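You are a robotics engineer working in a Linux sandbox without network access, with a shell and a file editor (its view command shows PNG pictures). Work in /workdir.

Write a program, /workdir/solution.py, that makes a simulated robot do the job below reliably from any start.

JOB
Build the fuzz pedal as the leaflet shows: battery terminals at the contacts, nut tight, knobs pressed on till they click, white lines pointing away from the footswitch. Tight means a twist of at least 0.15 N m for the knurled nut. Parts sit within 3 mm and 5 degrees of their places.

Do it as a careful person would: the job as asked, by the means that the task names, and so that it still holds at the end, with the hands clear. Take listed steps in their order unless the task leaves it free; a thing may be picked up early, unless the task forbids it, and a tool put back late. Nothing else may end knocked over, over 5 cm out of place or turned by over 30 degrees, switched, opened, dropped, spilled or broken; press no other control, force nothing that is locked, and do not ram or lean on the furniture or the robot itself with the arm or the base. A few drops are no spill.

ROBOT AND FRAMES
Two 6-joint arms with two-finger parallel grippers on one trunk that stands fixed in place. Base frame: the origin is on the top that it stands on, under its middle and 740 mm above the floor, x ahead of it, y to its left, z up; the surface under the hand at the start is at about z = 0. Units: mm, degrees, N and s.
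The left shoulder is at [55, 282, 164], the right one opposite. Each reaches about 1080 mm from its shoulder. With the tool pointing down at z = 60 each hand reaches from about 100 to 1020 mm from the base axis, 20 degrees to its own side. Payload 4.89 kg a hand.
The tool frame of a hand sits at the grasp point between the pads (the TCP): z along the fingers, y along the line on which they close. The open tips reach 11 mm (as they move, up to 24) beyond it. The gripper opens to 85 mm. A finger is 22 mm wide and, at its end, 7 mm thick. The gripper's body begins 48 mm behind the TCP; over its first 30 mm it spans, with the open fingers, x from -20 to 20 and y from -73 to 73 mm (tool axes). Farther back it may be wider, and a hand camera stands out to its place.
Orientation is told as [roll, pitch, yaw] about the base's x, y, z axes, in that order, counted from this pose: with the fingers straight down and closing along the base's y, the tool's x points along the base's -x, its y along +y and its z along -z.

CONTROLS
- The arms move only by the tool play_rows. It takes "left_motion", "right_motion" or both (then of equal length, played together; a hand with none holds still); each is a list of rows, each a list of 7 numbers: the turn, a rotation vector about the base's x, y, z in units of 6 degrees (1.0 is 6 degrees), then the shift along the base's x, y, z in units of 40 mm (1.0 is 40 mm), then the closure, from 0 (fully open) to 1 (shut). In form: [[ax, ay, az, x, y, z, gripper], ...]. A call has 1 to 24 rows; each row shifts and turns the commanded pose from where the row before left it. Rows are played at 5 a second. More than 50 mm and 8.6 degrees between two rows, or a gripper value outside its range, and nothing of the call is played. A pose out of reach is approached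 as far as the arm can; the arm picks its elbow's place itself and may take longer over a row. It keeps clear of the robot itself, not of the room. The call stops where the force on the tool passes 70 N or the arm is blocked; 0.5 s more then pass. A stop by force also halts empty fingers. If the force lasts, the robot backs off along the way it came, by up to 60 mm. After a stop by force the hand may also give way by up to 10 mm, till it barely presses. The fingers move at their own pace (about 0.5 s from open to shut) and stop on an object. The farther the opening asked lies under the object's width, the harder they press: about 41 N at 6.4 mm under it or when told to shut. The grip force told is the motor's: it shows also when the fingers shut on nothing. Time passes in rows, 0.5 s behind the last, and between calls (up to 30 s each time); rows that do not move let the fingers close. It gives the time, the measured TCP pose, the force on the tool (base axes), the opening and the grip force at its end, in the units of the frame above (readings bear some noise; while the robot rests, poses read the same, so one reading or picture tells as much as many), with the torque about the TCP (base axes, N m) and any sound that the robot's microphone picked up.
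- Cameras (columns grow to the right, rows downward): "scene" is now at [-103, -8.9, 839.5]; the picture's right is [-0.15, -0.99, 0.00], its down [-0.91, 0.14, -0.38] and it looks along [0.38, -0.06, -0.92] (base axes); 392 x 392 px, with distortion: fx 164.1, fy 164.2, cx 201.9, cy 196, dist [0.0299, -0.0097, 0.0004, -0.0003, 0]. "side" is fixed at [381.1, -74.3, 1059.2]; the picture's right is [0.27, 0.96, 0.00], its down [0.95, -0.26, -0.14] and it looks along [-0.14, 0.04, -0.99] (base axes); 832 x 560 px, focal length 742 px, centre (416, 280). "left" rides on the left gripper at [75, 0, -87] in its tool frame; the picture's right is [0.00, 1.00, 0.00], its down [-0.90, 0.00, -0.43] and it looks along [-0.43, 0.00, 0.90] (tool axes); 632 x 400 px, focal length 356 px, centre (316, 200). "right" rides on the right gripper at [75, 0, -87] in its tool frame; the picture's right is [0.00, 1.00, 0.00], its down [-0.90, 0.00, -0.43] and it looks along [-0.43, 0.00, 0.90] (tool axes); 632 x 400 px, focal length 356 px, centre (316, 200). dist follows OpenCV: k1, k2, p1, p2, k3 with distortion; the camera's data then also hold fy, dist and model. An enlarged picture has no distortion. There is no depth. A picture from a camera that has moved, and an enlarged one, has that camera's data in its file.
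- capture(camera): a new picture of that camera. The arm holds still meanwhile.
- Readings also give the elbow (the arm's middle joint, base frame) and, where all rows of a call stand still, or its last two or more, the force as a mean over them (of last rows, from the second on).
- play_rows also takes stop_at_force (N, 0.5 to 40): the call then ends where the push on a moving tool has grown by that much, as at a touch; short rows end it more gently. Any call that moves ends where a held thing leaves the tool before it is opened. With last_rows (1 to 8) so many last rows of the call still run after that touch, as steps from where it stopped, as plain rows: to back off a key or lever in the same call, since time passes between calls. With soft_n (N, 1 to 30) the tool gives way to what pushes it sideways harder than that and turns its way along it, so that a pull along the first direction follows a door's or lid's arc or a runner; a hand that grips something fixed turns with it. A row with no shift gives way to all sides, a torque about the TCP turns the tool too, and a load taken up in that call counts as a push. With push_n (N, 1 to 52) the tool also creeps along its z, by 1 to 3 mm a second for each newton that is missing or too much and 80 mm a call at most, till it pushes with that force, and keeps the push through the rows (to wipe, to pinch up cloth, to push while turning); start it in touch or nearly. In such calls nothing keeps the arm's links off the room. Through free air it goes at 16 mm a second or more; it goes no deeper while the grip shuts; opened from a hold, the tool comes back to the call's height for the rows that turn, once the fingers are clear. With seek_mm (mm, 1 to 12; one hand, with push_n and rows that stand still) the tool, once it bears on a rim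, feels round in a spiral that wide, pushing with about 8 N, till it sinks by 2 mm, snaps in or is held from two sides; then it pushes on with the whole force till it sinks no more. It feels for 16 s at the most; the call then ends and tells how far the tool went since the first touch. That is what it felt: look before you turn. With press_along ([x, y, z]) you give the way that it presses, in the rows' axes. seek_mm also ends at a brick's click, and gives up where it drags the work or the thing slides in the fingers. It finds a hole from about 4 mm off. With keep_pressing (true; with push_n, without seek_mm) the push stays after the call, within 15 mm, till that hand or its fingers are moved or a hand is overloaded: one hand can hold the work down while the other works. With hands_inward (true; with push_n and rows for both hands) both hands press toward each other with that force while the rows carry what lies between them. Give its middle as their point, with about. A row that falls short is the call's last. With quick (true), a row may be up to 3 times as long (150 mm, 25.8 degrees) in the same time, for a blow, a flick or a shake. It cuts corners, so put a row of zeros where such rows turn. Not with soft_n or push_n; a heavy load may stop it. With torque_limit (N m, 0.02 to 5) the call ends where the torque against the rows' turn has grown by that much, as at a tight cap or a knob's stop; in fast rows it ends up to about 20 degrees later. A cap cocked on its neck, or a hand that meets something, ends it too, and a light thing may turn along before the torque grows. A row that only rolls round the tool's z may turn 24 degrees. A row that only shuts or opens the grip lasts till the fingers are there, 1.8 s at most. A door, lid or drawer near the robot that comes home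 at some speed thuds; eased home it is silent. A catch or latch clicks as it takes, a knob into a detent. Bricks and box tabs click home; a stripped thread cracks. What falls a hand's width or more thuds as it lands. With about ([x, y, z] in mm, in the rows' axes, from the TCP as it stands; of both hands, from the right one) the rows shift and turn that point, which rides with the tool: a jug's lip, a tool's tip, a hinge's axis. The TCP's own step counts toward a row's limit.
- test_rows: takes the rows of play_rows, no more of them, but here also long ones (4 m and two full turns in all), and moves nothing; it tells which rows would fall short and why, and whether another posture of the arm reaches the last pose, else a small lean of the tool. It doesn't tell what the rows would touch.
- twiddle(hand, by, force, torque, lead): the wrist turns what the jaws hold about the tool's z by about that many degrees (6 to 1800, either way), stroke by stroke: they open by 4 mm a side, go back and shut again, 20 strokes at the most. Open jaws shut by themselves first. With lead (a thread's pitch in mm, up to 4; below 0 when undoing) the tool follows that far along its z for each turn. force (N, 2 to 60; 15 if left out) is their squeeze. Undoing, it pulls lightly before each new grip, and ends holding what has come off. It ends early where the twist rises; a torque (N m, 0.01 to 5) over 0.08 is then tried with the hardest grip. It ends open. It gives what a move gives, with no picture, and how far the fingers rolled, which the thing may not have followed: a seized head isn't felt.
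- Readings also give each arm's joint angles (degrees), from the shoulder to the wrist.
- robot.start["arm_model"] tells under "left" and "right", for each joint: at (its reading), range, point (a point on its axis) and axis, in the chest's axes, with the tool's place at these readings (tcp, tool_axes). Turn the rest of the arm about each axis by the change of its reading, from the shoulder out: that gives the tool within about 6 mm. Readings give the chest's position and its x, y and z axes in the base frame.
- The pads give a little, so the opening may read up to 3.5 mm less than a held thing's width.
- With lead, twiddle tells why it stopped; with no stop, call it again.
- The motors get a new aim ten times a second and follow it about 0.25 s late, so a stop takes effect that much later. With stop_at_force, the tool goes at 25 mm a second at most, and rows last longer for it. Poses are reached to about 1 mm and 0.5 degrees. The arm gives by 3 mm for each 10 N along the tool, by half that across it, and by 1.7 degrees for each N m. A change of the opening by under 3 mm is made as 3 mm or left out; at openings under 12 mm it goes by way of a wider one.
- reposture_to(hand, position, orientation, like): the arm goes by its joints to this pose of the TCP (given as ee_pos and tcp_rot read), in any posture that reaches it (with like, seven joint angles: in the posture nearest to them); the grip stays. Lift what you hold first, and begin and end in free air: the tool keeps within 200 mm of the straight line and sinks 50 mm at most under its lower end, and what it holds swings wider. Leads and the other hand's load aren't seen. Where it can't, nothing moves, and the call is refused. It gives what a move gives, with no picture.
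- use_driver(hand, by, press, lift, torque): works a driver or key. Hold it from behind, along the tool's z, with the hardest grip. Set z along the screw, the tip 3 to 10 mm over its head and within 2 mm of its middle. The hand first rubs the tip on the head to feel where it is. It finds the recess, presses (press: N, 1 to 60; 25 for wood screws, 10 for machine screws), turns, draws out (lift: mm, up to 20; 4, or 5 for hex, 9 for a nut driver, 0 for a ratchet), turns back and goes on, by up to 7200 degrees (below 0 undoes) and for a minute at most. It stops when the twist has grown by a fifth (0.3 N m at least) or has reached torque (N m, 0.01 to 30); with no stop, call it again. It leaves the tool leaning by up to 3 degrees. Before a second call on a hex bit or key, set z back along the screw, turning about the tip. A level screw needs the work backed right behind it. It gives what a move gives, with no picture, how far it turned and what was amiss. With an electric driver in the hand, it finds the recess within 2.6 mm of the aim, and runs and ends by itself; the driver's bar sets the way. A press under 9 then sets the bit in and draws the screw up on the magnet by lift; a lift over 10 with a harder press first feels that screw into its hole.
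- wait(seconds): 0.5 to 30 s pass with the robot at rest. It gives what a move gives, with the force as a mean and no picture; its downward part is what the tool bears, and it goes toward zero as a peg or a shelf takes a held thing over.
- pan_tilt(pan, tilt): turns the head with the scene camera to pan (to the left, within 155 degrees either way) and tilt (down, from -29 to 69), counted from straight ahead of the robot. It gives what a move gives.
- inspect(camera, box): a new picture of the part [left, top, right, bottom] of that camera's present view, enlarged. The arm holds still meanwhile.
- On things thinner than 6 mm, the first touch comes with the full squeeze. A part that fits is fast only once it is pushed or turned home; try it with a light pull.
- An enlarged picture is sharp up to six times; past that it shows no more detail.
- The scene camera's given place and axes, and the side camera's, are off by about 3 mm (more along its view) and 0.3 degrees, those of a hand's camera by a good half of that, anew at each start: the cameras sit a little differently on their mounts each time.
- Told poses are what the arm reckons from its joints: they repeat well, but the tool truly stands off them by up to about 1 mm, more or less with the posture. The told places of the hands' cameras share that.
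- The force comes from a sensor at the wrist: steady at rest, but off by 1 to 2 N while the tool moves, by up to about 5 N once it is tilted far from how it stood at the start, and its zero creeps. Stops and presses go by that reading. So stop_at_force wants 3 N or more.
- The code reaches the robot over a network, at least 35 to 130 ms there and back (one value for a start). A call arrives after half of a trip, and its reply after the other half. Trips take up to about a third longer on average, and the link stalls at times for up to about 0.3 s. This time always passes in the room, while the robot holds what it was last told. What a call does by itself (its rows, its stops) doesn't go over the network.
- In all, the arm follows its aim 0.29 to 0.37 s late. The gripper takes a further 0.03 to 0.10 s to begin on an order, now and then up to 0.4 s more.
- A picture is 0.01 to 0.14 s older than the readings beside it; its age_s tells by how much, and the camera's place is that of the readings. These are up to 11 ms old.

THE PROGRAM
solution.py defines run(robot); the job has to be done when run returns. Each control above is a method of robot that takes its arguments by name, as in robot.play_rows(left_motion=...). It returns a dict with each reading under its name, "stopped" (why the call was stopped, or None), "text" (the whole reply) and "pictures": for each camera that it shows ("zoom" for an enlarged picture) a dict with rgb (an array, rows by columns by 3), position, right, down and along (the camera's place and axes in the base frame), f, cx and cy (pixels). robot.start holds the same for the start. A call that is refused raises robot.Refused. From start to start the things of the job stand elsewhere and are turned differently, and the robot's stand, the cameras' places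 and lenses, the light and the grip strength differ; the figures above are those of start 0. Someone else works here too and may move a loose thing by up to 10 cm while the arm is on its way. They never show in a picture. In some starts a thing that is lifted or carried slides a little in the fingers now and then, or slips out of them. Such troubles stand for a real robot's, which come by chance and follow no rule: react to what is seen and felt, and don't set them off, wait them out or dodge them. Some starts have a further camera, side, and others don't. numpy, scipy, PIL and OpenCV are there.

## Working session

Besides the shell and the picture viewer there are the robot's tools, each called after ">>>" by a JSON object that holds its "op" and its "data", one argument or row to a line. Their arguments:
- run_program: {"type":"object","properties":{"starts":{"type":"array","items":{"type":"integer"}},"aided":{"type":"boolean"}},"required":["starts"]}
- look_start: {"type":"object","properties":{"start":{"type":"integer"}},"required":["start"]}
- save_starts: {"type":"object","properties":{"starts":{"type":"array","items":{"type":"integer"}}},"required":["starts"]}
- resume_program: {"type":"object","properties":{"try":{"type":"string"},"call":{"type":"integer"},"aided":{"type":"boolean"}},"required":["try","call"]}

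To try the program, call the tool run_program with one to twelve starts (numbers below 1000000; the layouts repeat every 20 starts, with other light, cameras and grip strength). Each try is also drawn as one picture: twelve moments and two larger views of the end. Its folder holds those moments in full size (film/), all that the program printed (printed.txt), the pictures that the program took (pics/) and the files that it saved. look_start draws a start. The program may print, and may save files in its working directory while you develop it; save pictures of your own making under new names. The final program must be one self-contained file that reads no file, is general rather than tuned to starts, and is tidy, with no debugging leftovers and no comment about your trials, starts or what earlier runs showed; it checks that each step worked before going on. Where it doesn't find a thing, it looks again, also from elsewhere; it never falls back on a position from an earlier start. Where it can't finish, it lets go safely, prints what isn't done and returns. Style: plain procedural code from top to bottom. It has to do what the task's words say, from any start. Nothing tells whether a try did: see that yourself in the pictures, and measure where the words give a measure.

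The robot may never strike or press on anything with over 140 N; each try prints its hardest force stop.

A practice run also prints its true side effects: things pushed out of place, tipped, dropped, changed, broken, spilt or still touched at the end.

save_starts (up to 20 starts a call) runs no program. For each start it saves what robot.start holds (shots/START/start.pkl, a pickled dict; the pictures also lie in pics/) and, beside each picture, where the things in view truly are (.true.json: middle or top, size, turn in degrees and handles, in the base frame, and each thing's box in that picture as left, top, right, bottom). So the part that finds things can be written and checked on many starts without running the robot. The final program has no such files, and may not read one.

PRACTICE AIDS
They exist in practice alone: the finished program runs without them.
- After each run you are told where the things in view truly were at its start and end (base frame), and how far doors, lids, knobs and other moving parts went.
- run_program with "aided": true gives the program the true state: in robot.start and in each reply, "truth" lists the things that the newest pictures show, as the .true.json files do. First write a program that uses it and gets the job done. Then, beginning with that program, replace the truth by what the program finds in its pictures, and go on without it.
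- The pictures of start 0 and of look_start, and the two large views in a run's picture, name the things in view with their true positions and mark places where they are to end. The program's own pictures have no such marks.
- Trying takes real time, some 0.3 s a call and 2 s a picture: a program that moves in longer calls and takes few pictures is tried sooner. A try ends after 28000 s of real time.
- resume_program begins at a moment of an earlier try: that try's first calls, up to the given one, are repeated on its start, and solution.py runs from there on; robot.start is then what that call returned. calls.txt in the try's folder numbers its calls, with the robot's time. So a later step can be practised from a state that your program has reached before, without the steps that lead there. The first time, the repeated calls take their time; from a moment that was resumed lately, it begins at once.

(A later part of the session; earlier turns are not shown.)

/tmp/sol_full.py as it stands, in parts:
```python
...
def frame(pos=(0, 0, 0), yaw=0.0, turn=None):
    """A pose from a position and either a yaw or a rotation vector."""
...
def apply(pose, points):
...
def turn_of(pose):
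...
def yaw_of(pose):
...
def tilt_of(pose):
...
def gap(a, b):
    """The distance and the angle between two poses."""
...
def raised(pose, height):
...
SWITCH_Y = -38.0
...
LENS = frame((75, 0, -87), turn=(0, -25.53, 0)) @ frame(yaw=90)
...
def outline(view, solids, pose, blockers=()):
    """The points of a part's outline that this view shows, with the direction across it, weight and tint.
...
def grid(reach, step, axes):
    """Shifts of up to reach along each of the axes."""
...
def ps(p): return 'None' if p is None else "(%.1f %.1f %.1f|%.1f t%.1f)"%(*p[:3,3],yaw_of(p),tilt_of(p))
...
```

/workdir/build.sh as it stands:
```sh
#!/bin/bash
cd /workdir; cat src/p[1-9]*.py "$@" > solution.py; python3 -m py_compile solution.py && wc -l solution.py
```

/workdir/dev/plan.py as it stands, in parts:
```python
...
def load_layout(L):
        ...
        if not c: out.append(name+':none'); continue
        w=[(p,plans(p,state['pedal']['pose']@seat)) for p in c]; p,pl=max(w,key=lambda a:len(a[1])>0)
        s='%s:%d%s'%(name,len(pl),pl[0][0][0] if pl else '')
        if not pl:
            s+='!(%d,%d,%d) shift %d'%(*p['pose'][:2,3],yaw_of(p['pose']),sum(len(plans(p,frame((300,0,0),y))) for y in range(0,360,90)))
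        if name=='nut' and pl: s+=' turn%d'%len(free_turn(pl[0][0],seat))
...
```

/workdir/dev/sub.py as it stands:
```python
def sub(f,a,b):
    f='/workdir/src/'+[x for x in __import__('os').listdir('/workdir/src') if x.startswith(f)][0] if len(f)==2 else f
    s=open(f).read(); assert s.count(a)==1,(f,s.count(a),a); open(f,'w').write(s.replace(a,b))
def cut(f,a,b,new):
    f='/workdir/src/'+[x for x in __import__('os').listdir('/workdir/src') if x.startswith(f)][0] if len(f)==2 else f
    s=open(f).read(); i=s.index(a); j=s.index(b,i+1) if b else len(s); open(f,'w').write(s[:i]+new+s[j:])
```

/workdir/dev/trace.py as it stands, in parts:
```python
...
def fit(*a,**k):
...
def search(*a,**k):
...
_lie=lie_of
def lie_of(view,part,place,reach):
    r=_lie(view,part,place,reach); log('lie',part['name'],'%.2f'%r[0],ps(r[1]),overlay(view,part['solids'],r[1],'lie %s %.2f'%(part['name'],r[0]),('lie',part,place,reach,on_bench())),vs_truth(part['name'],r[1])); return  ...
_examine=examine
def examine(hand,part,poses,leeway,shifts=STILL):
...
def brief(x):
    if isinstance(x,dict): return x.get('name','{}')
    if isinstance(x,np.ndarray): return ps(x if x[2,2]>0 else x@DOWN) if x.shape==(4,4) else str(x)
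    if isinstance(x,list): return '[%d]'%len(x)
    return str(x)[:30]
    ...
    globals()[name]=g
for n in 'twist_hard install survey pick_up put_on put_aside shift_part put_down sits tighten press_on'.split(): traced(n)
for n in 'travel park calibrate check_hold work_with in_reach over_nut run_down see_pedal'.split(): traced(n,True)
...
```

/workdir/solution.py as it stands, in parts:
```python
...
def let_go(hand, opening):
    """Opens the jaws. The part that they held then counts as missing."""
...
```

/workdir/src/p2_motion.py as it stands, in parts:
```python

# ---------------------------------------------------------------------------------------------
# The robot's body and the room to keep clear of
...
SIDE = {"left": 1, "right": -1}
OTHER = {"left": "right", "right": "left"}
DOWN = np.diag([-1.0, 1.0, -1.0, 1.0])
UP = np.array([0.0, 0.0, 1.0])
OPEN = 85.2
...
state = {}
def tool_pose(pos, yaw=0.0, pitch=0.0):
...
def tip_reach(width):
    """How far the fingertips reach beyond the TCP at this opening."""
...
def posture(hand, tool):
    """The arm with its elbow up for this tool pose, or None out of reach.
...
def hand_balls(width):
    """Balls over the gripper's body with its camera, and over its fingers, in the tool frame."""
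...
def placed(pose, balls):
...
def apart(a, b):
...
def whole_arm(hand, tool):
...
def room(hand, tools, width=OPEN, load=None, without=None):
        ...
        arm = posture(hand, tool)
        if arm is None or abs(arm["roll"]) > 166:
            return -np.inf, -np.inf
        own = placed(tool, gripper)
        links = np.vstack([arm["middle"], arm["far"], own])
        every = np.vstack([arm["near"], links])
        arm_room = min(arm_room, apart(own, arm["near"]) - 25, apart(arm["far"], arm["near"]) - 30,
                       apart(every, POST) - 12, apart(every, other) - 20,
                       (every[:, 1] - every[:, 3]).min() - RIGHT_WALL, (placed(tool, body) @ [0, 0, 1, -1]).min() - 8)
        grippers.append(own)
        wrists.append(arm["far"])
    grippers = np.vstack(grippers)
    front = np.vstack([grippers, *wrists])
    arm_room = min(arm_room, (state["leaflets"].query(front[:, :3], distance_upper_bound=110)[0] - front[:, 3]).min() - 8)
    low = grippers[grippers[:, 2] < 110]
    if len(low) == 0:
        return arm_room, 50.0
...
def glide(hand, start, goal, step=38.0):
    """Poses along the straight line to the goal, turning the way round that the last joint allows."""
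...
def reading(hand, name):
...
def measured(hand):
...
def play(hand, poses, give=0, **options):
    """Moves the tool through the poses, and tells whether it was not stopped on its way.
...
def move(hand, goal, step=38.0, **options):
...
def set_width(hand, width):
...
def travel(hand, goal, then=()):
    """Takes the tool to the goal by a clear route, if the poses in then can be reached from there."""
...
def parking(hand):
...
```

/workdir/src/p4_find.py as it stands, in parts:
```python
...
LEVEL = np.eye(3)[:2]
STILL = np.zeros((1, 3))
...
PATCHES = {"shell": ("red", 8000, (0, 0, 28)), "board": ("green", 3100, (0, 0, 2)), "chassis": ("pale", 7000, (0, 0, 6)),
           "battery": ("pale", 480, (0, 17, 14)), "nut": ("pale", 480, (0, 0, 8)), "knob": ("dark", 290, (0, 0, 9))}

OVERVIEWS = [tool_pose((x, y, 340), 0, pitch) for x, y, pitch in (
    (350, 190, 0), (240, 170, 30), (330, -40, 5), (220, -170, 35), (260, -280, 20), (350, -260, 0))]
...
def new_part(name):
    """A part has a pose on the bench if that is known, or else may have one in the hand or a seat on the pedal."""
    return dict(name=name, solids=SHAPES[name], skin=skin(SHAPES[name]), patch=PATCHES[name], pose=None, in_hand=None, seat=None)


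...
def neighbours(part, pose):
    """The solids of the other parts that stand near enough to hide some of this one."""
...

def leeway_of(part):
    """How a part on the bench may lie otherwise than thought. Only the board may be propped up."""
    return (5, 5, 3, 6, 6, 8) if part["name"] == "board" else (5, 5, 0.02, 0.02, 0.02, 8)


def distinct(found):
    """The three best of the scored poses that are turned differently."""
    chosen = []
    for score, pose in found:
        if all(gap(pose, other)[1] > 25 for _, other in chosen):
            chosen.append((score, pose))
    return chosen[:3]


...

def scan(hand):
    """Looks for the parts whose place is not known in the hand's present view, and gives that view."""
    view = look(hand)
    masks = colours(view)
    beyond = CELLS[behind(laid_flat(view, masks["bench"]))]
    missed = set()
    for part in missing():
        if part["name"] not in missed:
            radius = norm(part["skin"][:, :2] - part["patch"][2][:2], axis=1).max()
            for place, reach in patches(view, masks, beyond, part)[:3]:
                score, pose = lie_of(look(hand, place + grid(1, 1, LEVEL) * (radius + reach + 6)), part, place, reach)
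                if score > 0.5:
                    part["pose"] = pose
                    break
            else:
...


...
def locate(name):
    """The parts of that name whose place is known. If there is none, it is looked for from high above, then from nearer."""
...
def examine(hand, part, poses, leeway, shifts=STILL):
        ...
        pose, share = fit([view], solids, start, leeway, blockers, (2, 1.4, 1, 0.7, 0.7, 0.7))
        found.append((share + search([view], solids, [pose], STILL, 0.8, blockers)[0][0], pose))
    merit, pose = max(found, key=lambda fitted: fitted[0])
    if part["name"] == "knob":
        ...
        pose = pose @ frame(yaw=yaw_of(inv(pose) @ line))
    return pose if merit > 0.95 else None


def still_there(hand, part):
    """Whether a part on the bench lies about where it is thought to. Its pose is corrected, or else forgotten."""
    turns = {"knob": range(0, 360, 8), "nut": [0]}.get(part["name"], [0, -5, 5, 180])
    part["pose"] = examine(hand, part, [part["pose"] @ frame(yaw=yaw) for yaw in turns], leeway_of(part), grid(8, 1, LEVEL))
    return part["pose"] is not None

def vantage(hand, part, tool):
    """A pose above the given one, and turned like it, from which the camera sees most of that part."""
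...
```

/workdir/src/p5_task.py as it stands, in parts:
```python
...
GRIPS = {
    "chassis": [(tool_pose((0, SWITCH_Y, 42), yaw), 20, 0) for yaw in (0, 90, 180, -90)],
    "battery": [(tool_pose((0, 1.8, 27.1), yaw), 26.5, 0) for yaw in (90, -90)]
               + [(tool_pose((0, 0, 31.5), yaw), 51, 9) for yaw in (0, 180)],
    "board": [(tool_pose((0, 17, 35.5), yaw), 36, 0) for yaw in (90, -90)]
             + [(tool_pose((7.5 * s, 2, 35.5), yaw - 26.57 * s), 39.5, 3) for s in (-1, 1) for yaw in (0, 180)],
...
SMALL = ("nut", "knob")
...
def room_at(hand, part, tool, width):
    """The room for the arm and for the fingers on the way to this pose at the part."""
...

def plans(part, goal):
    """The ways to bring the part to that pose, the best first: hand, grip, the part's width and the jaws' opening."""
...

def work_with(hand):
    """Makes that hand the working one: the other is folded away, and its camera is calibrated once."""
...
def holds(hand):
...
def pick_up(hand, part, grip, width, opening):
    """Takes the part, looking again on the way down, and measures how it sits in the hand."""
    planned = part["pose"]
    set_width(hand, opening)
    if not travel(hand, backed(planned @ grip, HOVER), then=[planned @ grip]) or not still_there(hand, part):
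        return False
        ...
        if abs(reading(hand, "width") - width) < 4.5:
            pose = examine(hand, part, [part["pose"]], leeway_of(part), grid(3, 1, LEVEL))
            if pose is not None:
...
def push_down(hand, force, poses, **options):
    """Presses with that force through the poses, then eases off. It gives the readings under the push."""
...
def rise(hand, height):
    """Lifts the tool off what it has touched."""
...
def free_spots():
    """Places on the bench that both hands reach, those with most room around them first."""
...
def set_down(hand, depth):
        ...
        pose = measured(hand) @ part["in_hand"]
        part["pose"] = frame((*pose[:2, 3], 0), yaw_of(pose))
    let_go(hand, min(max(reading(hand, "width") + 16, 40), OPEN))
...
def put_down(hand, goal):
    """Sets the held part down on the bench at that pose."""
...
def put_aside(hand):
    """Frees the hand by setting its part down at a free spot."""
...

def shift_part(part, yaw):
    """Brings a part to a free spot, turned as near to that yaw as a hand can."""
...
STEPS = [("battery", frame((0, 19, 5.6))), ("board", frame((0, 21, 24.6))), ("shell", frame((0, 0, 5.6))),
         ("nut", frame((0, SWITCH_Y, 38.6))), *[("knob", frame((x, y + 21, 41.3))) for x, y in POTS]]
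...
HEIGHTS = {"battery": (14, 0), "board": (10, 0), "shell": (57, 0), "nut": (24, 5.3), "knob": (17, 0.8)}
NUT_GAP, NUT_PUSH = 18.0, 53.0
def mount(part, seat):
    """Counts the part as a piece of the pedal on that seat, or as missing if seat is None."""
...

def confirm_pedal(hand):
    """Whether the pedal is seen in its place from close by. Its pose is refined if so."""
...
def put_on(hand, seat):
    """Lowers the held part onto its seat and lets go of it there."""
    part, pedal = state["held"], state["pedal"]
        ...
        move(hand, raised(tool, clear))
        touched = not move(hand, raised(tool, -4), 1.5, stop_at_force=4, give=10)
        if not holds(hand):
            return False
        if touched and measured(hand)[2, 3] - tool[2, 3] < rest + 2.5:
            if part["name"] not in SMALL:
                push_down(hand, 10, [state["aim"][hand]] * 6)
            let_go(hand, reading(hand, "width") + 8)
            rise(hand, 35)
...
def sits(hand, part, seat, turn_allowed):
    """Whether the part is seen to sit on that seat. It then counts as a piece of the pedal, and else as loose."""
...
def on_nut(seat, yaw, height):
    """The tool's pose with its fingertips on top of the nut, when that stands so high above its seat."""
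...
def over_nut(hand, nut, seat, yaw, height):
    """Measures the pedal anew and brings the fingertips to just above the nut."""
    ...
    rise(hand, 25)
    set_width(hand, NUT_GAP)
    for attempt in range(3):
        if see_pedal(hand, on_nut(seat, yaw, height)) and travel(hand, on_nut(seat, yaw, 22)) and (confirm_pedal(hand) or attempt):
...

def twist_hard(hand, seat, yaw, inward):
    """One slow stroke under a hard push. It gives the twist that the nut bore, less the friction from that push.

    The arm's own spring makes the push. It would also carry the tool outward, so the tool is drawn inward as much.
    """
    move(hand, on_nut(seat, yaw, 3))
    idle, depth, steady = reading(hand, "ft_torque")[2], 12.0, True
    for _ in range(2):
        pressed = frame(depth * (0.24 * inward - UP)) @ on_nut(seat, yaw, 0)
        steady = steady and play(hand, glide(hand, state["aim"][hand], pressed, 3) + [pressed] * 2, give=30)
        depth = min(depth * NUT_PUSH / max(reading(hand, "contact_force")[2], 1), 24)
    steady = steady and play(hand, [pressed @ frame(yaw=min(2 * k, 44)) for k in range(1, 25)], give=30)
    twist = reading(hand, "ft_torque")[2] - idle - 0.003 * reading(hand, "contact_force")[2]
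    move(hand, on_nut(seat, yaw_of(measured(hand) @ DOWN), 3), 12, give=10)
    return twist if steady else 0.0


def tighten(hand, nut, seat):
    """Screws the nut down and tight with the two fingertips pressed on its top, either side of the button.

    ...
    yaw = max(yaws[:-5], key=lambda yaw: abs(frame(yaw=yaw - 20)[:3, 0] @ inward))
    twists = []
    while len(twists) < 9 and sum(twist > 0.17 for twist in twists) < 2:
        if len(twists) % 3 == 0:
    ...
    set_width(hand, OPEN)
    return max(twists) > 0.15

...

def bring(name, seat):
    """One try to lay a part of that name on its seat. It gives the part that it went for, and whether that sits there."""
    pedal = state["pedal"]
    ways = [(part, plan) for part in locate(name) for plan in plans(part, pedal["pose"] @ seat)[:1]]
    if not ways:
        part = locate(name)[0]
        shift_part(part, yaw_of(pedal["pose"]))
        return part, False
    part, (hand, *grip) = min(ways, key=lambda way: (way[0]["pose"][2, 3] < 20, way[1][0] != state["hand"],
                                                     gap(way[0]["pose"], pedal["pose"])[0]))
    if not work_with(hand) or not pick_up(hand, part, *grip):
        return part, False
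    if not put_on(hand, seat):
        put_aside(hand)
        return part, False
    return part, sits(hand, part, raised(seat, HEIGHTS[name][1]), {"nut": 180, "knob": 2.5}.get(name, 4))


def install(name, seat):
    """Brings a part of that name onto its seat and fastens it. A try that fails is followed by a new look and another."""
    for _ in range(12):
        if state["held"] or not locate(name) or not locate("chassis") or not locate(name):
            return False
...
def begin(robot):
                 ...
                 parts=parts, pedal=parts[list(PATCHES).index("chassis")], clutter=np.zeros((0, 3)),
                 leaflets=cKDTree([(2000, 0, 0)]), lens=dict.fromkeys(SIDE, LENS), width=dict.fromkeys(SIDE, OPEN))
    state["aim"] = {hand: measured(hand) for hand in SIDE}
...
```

>>> {"op": "resume_program", "data": {
  "try": "runs/028_start43",
  "call": 301,
  "aided": true
}}

```text
start 43: the program ran to its end; ended at 447 s after 32 calls; force stops 0; side effects: pedal nut is still touched; picture: runs/030_start43/film.png
truly, at the start (base frame, mm): pedal chassis middle [415.0, -68.0, 29.0], turned -79.0 degrees; block battery middle [159.0, 101.0, 9.0], turned -52.0 degrees; circuit board middle [411.0, 224.0, 15.0], turned -88.0 degrees; pedal shell middle [178.0, -135.0, 16.0], turned -95.0 degrees; knurled nut middle [220.0, 300.0, 5.0], turned 92.0 degrees; pointer knob middle [267.0, -121.0, 8.0], turned -106.0 degrees; pointer knob middle [300.0, -77.0, 8.0], turned -11.0 degrees; pointer knob middle [519.0, -224.0, 8.0], turned 143.0 degrees; pedal leaflet middle [627.0, 20.0, 133.0], turned -90.0 degrees; pickup cover middle [378.0, 470.0, 10.0], turned -87.0 degrees; pickup leaflet middle [627.0, 660.0, 133.0],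 turned -90.0 degrees; steel pole middle [293.0, 410.0, 17.0], turned -90.0 degrees; steel pole middle [293.0, 440.0, 17.0], turned -90.0 degrees; steel pole middle [293.0, 470.0, 17.0], turned -90.0 degrees; steel pole middle [293.0, 500.0, 17.0], turned -90.0 degrees; steel pole middle [253.0, 410.0, 17.0], turned -90.0 degrees
truly, at the end (base frame, mm): pedal chassis middle [418.0, -72.0, 29.0], turned -85.0 degrees; block battery middle [438.0, -71.0, 15.0], turned -85.0 degrees; circuit board middle [438.0, -70.0, 40.0], turned -85.0 degrees; pedal shell middle [418.0, -72.0, 22.0], turned -85.0 degrees; knurled nut middle [380.0, -75.0, 43.0], turned -21.0 degrees; pointer knob middle [267.0, -121.0, 8.0], turned -106.0 degrees; pointer knob middle [300.0, -77.0, 8.0], turned -11.0 degrees; pointer knob middle [519.0, -224.0, 8.0], turned 143.0 degrees; board rest middle [303.0, 145.0, 8.0], turned -90.0 degrees; pedal leaflet middle [627.0, 20.0, 133.0], turned -90.0 degrees
nut -9 pedal -80 rel 71
0 tool 70.0 Fz 13.3 Tz -0.02 nut -9 pedal -80 rel 71
3 tool 67.6 Fz 12.8 Tz 0.18 nut -9 pedal -80 rel 71
6 tool 64.8 Fz 12.0 Tz 0.27 nut -9 pedal -80 rel 71
9 tool 61.8 Fz 12.4 Tz 0.36 nut -10 pedal -80 rel 70
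12 tool 58.8 Fz 12.5 Tz 0.38 nut -12 pedal -80 rel 68
15 tool 55.7 Fz 11.8 Tz 0.42 nut -15 pedal -81 rel 66
18 tool 52.8 Fz 11.8 Tz 0.36 nut -16 pedal -82 rel 66
21 tool 49.8 Fz 9.1 Tz 0.37 nut -18 pedal -83 rel 65
24 tool 46.6 Fz 9.3 Tz 0.29 nut -19 pedal -84 rel 65
27 tool 43.5 Fz 9.7 Tz 0.21 nut -20 pedal -85 rel 65
30 tool 40.5 Fz 10.1 Tz 0.18 nut -20 pedal -85 rel 65
33 tool 37.5 Fz 9.4 Tz 0.24 nut -21 pedal -85 rel 64
36 tool 34.5 Fz 6.3 Tz 0.19 nut -21 pedal -85 rel 64
```

```bash
cd /workdir
tail -32 runs/028_start47/trace.txt | cut -c1-150 | head -16; cat > /tmp/a.py <<'E'
exec(open('dev/plan.py').read().split("if __name__")[0])
parts=load_layout(7)
k=[p for p in parts if p['name']=='knob' and p['pose'][1,3]<-250][0]; print(ps(k['pose']))
for hand in SIDE:
  for yaw in range(-180,180,30):
        t=tool_pose((*k['pose'][:2,3],30.2),yaw); a=posture(hand,t)
        own=placed(t,np.vstack(hand_balls(37))); other=whole_arm(OTHER[hand],parking(OTHER[hand]))
        ev=np.vstack([a['near'],a['middle'],a['far']])
        print(hand,yaw,np.round(room_at(hand,k,t,37),1),'roll %.0f own-near %.0f far-near %.0f arm-other %.0f hand-other %.0f'%(a['roll'],apart(own,a['near'])-25,apart(a['far'],a['near'])-30,apart(ev,other)-20,apart(own,other)-20))
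  break
E
python3 /tmp/a.py
```

```text
548   < travel left (150.7 -294.5 100.2|-10.6 t0.0) = False
548  < pick_up = False
548  > pick_up left knob (0.0 0.0 30.2|15.0 t0.0) 17 37 t=661
550   < in_reach left [3] = False
551   < in_reach left [4] = False
552   < in_reach left [4] = False
553   < in_reach left [5] = False
553   < travel left (150.7 -294.5 100.2|-10.6 t0.0) = False
553  < pick_up = False
553  > pick_up left knob (0.0 0.0 30.2|15.0 t0.0) 17 37 t=662
555   < in_reach left [3] = False
556   < in_reach left [4] = False
557   < in_reach left [4] = False
558   < in_reach left [5] = False
558   < travel left (150.7 -294.5 100.2|-10.6 t0.0) = False
558  < pick_up = False
(151.00 -294.00 0.00 | -23.0 t0.0)
left -180 [16.7 50. ] roll -108 own-near 443 far-near 249 arm-other 31 hand-other 17
left -150 [23.5 50. ] roll -78 own-near 442 far-near 249 arm-other 31 hand-other 37
left -120 [23.5 50. ] roll -48 own-near 412 far-near 249 arm-other 31 hand-other 46
left -90 [23.5 50. ] roll -18 own-near 393 far-near 249 arm-other 31 hand-other 30
left -60 [10.3 50. ] roll 12 own-near 392 far-near 249 arm-other 31 hand-other 10
left -30 [ 4.9 50. ] roll 42 own-near 406 far-near 249 arm-other 31 hand-other 5
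left 0 [ 0.5 50. ] roll 72 own-near 435 far-near 249 arm-other 31 hand-other 5
left 30 [-22.1  50. ] roll 102 own-near 442 far-near 249 arm-other 31 hand-other -22
left 60 [-31.7  50. ] roll 132 own-near 451 far-near 249 arm-other 31 hand-other -32
left 90 [-9.5 50. ] roll 162 own-near 467 far-near 249 arm-other 31 hand-other -9
left 120 [-inf -inf] roll -168 own-near 472 far-near 249 arm-other 31 hand-other 10
left 150 [ 4.9 50. ] roll -138 own-near 454 far-near 249 arm-other 31 hand-other 5
```

```bash
cd /workdir && awk '/install knob/{n++} n==3' runs/028_start47/trace.txt | cut -c1-160 | head -14; grep "lie knob" runs/028_start47/trace.txt | head -5 | cut -c1-100; cat > /tmp/a.py <<'E'
exec(open('dev/plan.py').read().split("if __name__")[0])
parts=load_layout(7)
k=[p for p in parts if p['name']=='knob' and p['pose'][1,3]<-250][0]
for (name,seat),p in zip(STEPS[:6],[[p for p in parts if p['name']==n][0] for n in ('battery','board','shell','nut')]+[p for p in parts if p['name']=='knob' and p is not k]): mount(p,seat)
goal=state['pedal']['pose']@STEPS[6][1]
for grip,w,_ in GRIPS['knob']:
    print('%.0f'%yaw_of(grip@DOWN),np.round(room_at('left',k,goal@grip,23),1),np.round(room_at('left',k,k['pose']@grip,37),1),end=' | ')
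print([(p[0],round(yaw_of(p[1]@DOWN))) for p in plans(k,goal)][:8])
E
python3 /tmp/a.py
```

```text
505 > install knob (15.0 38.0 41.3|0.0 t0.0) t=638
505  > pick_up left knob (0.0 0.0 30.2|15.0 t0.0) 17 37 t=638
509   exam knob share 0.92 score 0.88 (150.7 -294.5 -0.0|-25.6 t0.0) n98  moved 1.8 3.5  v133 err [-0.3 -0.5  0.2] -2.6 tt0
511   . l 4 stop=6 (150.9 -295.0 60.1|-10.7 t0.3) F [-0.1, -0.1, 0.3] Tz 0.0 w 37.2 0.2  
512   . l 10 stop=6 (151.1 -294.8 44.8|-10.7 t0.3) F [-0.5, 0.3, -0.4] Tz 0.01 w 37.2 0.1  
513  < pick_up = False
513  > pick_up left knob (0.0 0.0 30.2|15.0 t0.0) 17 37 t=649
515   < in_reach left [3] = False
516   < in_reach left [4] = False
517   < in_reach left [4] = False
518   < in_reach left [5] = False
518   < travel left (150.7 -294.5 100.2|-10.6 t0.0) = False
518  < pick_up = False
518  > pick_up left knob (0.0 0.0 30.2|15.0 t0.0) 17 37 t=651
17  lie knob 0.39 (303.7 68.0 -0.0|-89.7 t0.0) v005 err [ 37.7 291.    0.2] -86.7 tt0
24  lie knob 0.35 (305.0 66.9 0.0|88.7 t0.0) v010 err [ 39.  289.9   0.3] 91.7 tt0
25  lie knob 0.26 (282.2 484.3 0.0|-87.1 t0.0) v011 err [ 16.2 707.3   0.3] -84.1 tt0
30  lie knob 0.90 (265.8 -220.9 -0.0|-3.3 t0.0) v014 err [-0.2  2.1  0.2] -0.3 tt0
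31  lie knob 0.89 (371.7 -252.0 -0.0|134.0 t0.0) v015 err [-1.3  2.   0.2] 2.0 tt0
0 [30.9  4.6] [ 6.2 50. ] | 15 [35.1  5.6] [10.6 50. ] | 30 [43.1  6.2] [-7.4 50. ] | 45 [47.3  2.8] [-19.3  50. ] | 60 [49.8  1.1] [-27.5  50. ] | 75 [53.1  2.1] [-31.7  50. ] | 90 [51.1  1.7] [-29.8  50. ] | 105 [48.2  1.9] [-18.5  50. ] | 120 [42.1  1.2] [-inf -inf] | 135 [36.3  2.7] [-inf -inf] | 150 [32.1  3.6] [ 7.5 50. ] | 165 [30.1  4. ] [ 4.6 50. ] | 180 [30.9  4.6] [ 6.2 50. ] | -165 [35.1  5.6] [12.1 50. ] | -150 [-inf -inf] [21.3 50. ] | -135 [-inf -inf] [23.5 50. ] | -120 [7.7 1.1] [23.5 50. ] | -105 [5.3 2.1] [23.5 50. ] | -90 [6.  1.7] [23.5 50. ] | -75 [13.7  1.9] [23.5 50. ] | -60 [24.5  1.2] [22.9 50. ] | -45 [36.3  2.7] [14.5 50. ] | -30 [32.1  3.6] [ 7.5 50. ] | -15 [30.1  4. ] [ 4.6 50. ] | [('left', 15), ('left', -60), ('left', -45), ('left', 0), ('left', -30), ('left', -15), ('left', -75), ('left', -165)]
```

```bash
cd /workdir && cp -r src src_v2 && cat > /tmp/e.py <<'E'
exec(open('dev/sub.py').read())
# ---- p2
sub('p2','''(placed(tool, body) @ [0, 0, 1, -1]).min() - 8)''','''(placed(tool, body) @ [0, 0, 1, -1]).min() - 8,
                       (arm["far"] @ [0, 0, 1, -1]).min() - 40)''')
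# ---- p4
sub('p4','''OVERVIEWS = [''','''# How the small parts may lie once they have fallen over, as turns from upright.
TOPPLED = {"battery": [(0, 90, 0)], "nut": [(90, 0, 0)], "knob": [(90, 0, 0), (180, 0, 0)]}

OVERVIEWS = [''')
sub('p4','''patch=PATCHES[name], pose=None, in_hand=None, seat=None)''','''patch=PATCHES[name],
                pose=None, in_hand=None, seat=None, tried=[])''')
cut('p4','def leeway_of(part):','def distinct(','''def resting(part, turn):
    """The part's pose when it is turned like that and touches the bench."""
    return raised(frame(turn=turn), -apply(frame(turn=turn), part["skin"])[:, 2].min())


def leeway_of(part, pose):
    """How a part on the bench may lie otherwise than at that pose. Only the board may be propped up."""
    upright = np.abs(pose[2, :3]) > 0.5
    return (5, 5, 3, 6, 6, 8) if part["name"] == "board" else np.r_[np.where(upright, 0.02, 5), np.where(upright, 8, 0.02)]


''')
cut('p4','def lie_of(','def scan(','''def lie_of(view, part, place, reach, lie):
    """The part's pose with its patch near that place, lying like lie but for its yaw, and the score of its outline there."""
    solids, blockers = part["solids"], neighbours(part, frame(place))
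    size = np.ptp(part["skin"], axis=0).max()
    step = float(np.clip(size / 28, 1.0, 4))
    plain = [s for s in solids if s["half"].max() > size / 18]
    centred = frame((*-apply(lie, part["patch"][2])[:2], 0)) @ lie
    yaws = [0] if part["name"] == "nut" and tilt_of(lie) < 1 else range(0, 360, 8)
    poses = [frame((*place[:2], 0), yaw) @ centred for yaw in yaws]
    found = distinct(search([view], plain, poses, grid(reach, step, LEVEL), step, blockers))
    if part["name"] == "board":
        leans = [frame((0, 0, 0.55 * tilt), turn=tilt * frame(yaw=way)[:3, 0]) for tilt in (14, 28) for way in range(0, 360, 45)]
        propped = [pose @ lean for _, pose in found for lean in leans]
        found += search([view], plain, propped, grid(12, step, LEVEL), step, blockers)[:3]
    fitted = [fit([view], solids, pose, leeway_of(part, pose), blockers, (2 * step, 1.5 * step, step, 1.5, 1, 1))[0]
              for _, pose in found]
    score, pose = search([view], solids, fitted, STILL, 0.8, blockers)[0]
    shown, whole = outline(view, solids, pose, blockers)[2].sum(), outline(dict(view, own=()), solids, pose)[2].sum()
    return score * min(1, 1.25 * shown / (whole + 1)), pose


''')
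sub('p4','''(radius + reach + 6)), part, place, reach)''','''(radius + reach + 6)), part, place, reach, np.eye(4))''')
sub('p4','''    return pose if merit > 0.95 else None''','''    return pose if merit > 0.95 or share > 0.75 else None''')
sub('p4','''        found.append((share + search([view], solids, [pose], STILL, 0.8, blockers)[0][0], pose))
    merit, pose = max(''','''        found.append((share + search([view], solids, [pose], STILL, 0.8, blockers)[0][0], share, pose))
    merit, share, pose = max(''')
sub('p4','''    part["pose"] = examine(hand, part, [part["pose"] @ frame(yaw=yaw) for yaw in turns], leeway_of(part), grid(8, 1, LEVEL))''',
'''    poses = [part["pose"] @ frame(yaw=yaw) for yaw in turns]
    part["pose"] = examine(hand, part, poses, leeway_of(part, part["pose"]), grid(8, 1, LEVEL))''')
# ---- p5
sub('p5','''    "chassis": [(tool_pose((0, SWITCH_Y, 42), yaw), 20, 0) for yaw in (0, 90, 180, -90)],
''','')
cut('p5','def plans(','def work_with(','''def plans(part, goal, grips):
    """The ways to bring the part to that pose, the best first: hand, grip, the part's width and the jaws' opening.

    A grip counts for less if one like it has been tried on this part before.
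    """
    found = []
    for hand in SIDE:
        for grip, width, worse in grips:
            pick, place = part["pose"] @ grip, goal @ grip
            tried = sum(max(0.25, 1 - gap(grip, other)[1] / 90) for by, other in part["tried"] if by == hand)
            arm_place, bench_place = room_at(hand, part, place, width + 6)
            if arm_place < 0 or bench_place < 0 or tried > 3.5:
                continue
            for slack in (20, 12, 6):
                arm_pick, bench_pick = room_at(hand, part, pick, width + slack)
                if arm_pick < -30 or (arm_pick >= 0 and bench_pick > 3):
                    break
            if arm_pick >= 0 and bench_pick > -3:
                roll = max(abs(posture(hand, tool)["roll"]) for tool in (pick, place))
                lean = sum(tilt_of(tool @ DOWN) ** 2 for tool in (pick, place))
                merit = (min(arm_pick, arm_place, 30) / 3 + 2 * min(bench_pick, 4) + min(bench_place, 4) + slack / 4
                         - worse - 5 * tried - max(roll - 100, 0) / 20 - lean / 500 - 6 * (hand != state["hand"]))
                found.append((merit, hand, grip, width, width + slack))
    return [plan[1:] for plan in sorted(found, key=lambda plan: -plan[0])]


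''')
sub('p5','''    planned = part["pose"]
    set_width(hand, opening)''','''    planned = part["pose"]
    part["tried"].append((hand, grip))
    set_width(hand, opening)''')
sub('p5','''leeway_of(part), grid(3, 1, LEVEL))''','''leeway_of(part, part["pose"]), grid(3, 1, LEVEL))''')
sub('p5','''        part["pose"] = frame((*pose[:2, 3], 0), yaw_of(pose))''','''        part["pose"] = frame((*pose[:2, 3], 0), yaw_of(pose)) if tilt_of(pose) < 40 else None''')
cut('p5','def shift_part(','# -------','''def toppled(part):
    return tilt_of(part["pose"]) > 60


def leaning(grip, width, lean):
    """The grip with the tool leaning about its fingertips, and raised so that their lower corner stays as high."""
    tips = frame((0, 0, tip_reach(width)))
    return grip @ tips @ frame((0, 0, -11 * abs(np.sin(np.radians(lean)))), turn=(0, lean, 0)) @ inv(tips)


def righting(part):
    """For a part that has fallen over: the grips across it, and how it lies once it is turned up about their line."""
    pose = part["pose"]
    points = apply(pose, part["skin"])
    middle = (points.min(0) + points.max(0)) / 2
    axis = np.cross(pose[:3, 2] if tilt_of(pose) < 135 else (300, 0, 0) - middle, UP)
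    axis /= norm(axis)
    width, yaw = np.ptp(points @ axis), np.degrees(np.arctan2(-axis[0], axis[1]))
    grips = [(inv(pose) @ tool_pose((*middle[:2], 2 + tip_reach(width)), yaw + half), width, 0) for half in (0, 180)]
    return grips, resting(part, turn_of(frame(turn=70 * axis) @ pose))


def shift_part(part, yaw):
    """Brings a part to a free spot, turned as near to that yaw as a hand can. One that has fallen over is turned up."""
    grips, lies = GRIPS[part["name"]], [np.eye(4)]
    if toppled(part):
        grips, righted = righting(part)
        lies = [righted, resting(part, turn_of(part["pose"]))]
    grips = [(leaning(grip, width, lean), width, worse) for grip, width, worse in grips for lean in (0, -25, 25)]
    goals = [frame(spot, yaw + turn) @ lie for lie in lies for spot in free_spots() for turn in (0, 45, -45, 90, -90, 135, -135, 180)]
    for goal in goals:
        for hand, *grip in plans(part, goal, grips)[:1]:
            if work_with(hand) and pick_up(hand, part, *grip):
                put_down(hand, goal)
                put_aside(hand)
                part["tried"].clear()
            return


''')
sub('p5','''def confirm_pedal(hand):''','''def level_lens(hand, tool):
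    """Once for each hand, corrects the height of its camera, which the fingers tell poorly, by the pedal's size in a picture."""
    pedal = state["pedal"]
    if hand not in state["levelled"] and travel(hand, vantage(hand, pedal, tool)) and still_there(hand, pedal):
        pose = examine(hand, pedal, [pedal["pose"]], (3, 3, 3, 0.02, 0.02, 3))
        if pose is not None:
            state["lens"][hand] = raised(state["lens"][hand], pose[2, 3])
            state["levelled"].add(hand)
    return pedal["pose"] is not None


def confirm_pedal(hand):''')
cut('p5','''        touched = not move(hand, raised(tool, -4)''','''            if part["name"] not in SMALL:
                push_down(hand, 10''','''        touched = not move(hand, raised(tool, -4), 1.5, stop_at_force=4, give=10)
        if touched and holds(hand) and 2.5 < measured(hand)[2, 3] - tool[2, 3] - rest < 10:
            push_down(hand, 8, [state["aim"][hand]] * 10, soft_n=1)
        if not holds(hand):
            return False
        if touched and measured(hand)[2, 3] - tool[2, 3] - rest < (8 if part["name"] in SMALL else 2.5):
''')
sub('p5','''    """Lowers the held part onto its seat and lets go of it there."""''','''    """Lowers the held part onto its seat and lets go of it there. If it catches on the way, it is eased in with a soft hand."""''')
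cut('p5','def twist_hard(','def tighten(','''def twist_hard(hand, seat, yaw, inward):
    """One slow stroke under a hard push. It gives the twists that the nut bore, less the friction from that push.

    The arm's own spring makes the push. It would also carry the tool outward, so the tool is drawn inward as much.
    """
    move(hand, on_nut(seat, yaw, 3))
    depth, steady, twists = 12.0, True, []
    for _ in range(2):
        pressed = frame(depth * (0.24 * inward - UP)) @ on_nut(seat, yaw, 0)
        steady = steady and play(hand, glide(hand, state["aim"][hand], pressed, 3) + [pressed] * 2, give=30)
        depth = min(depth * NUT_PUSH / max(reading(hand, "contact_force")[2], 1), 24)
    for angles in np.split(np.arange(2, 50, 2), [12, 16, 20]):
        steady = steady and play(hand, [pressed @ frame(yaw=angle) for angle in angles], give=30)
        twists += [reading(hand, "ft_torque")[2] - 0.003 * reading(hand, "contact_force")[2]] if steady else []
    move(hand, on_nut(seat, yaw_of(measured(hand) @ DOWN), 3), 12, give=10)
    return twists


''')
cut('p5','''    twists = []
    while len(twists)''','''    set_width(hand, NUT_GAP)
    rise(hand, 30)''','''    good = 0
    for stroke in range(9):
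        if stroke % 3 == 0:
            if not over_nut(hand, nut, seat, yaw, 0):
                return False
            set_width(hand, NUT_GAP - 4.2)
        good += max(twist_hard(hand, seat, yaw, inward), default=0) > 0.17
        if good == 2:
            break
''')
sub('p5','return max(twists) > 0.15','return good > 0')
cut('p5','def bring(','def install(','''def bring(name, seat):
    """One try to lay a part of that name on its seat. It gives the part that it went for, and whether that sits there."""
    goal = state["pedal"]["pose"] @ seat
    ways = [(part, plan) for part in locate(name) if not toppled(part) for plan in plans(part, goal, GRIPS[name])[:1]]
    if not ways:
        part = min(locate(name), key=lambda part: len(part["tried"]))
        shift_part(part, yaw_of(goal))
        return part, False
    part, (hand, grip, *jaws) = min(ways, key=lambda way: (way[0]["pose"][2, 3] < 20, way[1][0] != state["hand"],
                                                           gap(way[0]["pose"], goal)[0]))
    if not (work_with(hand) and level_lens(hand, goal @ grip) and pick_up(hand, part, grip, *jaws)):
        return part, False
    if not put_on(hand, seat):
        kept = holds(hand)
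        put_aside(hand)
        if kept:
            return part, False
        rise(hand, 35)
    return part, sits(hand, part, raised(seat, HEIGHTS[name][1]), {"nut": 180, "knob": 2.5}.get(name, 4))


''')
sub('p5','''lens=dict.fromkeys(SIDE, LENS), width=dict.fromkeys(SIDE, OPEN))''','''lens=dict.fromkeys(SIDE, LENS), levelled=set(),
                 width=dict.fromkeys(SIDE, OPEN))''')
# ---- dev
sub('dev/trace.py','''def lie_of(view,part,place,reach):
    r=_lie(view,part,place,reach);''','''def lie_of(view,part,place,reach,lie):
    r=_lie(view,part,place,reach,lie);''')
sub('dev/trace.py',"'twist_hard install","'level_lens twist_hard install")
sub('dev/trace.py',"if isinstance(x,list): return '[%d]'%len(x)","if isinstance(x,list): return str(np.round(x,2)) if x and isinstance(x[0],float) else '[%d]'%len(x)")
sub('dev/plan.py',"plans(p,state['pedal']['pose']@seat)","plans(p,state['pedal']['pose']@seat,GRIPS[name])")
sub('dev/plan.py',"plans(p,frame((300,0,0),y))","plans(p,frame((300,0,0),y),[(leaning(g,w,l),w,c) for g,w,c in GRIPS[name] for l in (0,-25,25)])")
E
python3 /tmp/e.py && ./build.sh dev/trace.py && python3 dev/plan.py 8 15
```

```text
1451 solution.py
8 ped(257,-87,57) battery:7l board:7l shell:0!(6,-125,-119) shift 30 nut:31l turn29 knob:21l knob:20l knob:20l
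15 ped(157,-196,2) battery:0!(225,276,-169) shift 44 board:6l shell:6l nut:14l turn29 knob:20l knob:21l knob:22l
```

```bash
cd /workdir && cat > /tmp/e.py <<'E'
exec(open('dev/sub.py').read())
sub('p5','''    if not holds(hand):
        let_go(hand, 50)
    for spot''','''    if state["held"] and not holds(hand):
        rise(hand, 35)
        let_go(hand, OPEN)
    for spot''')
sub('p5','''            return part, False
        rise(hand, 35)
''','''            return part, False
''')
E
python3 /tmp/e.py && ./build.sh dev/trace.py && python3 -m pyflakes solution.py 2>/dev/null | head
```

```text
1451 solution.py
```

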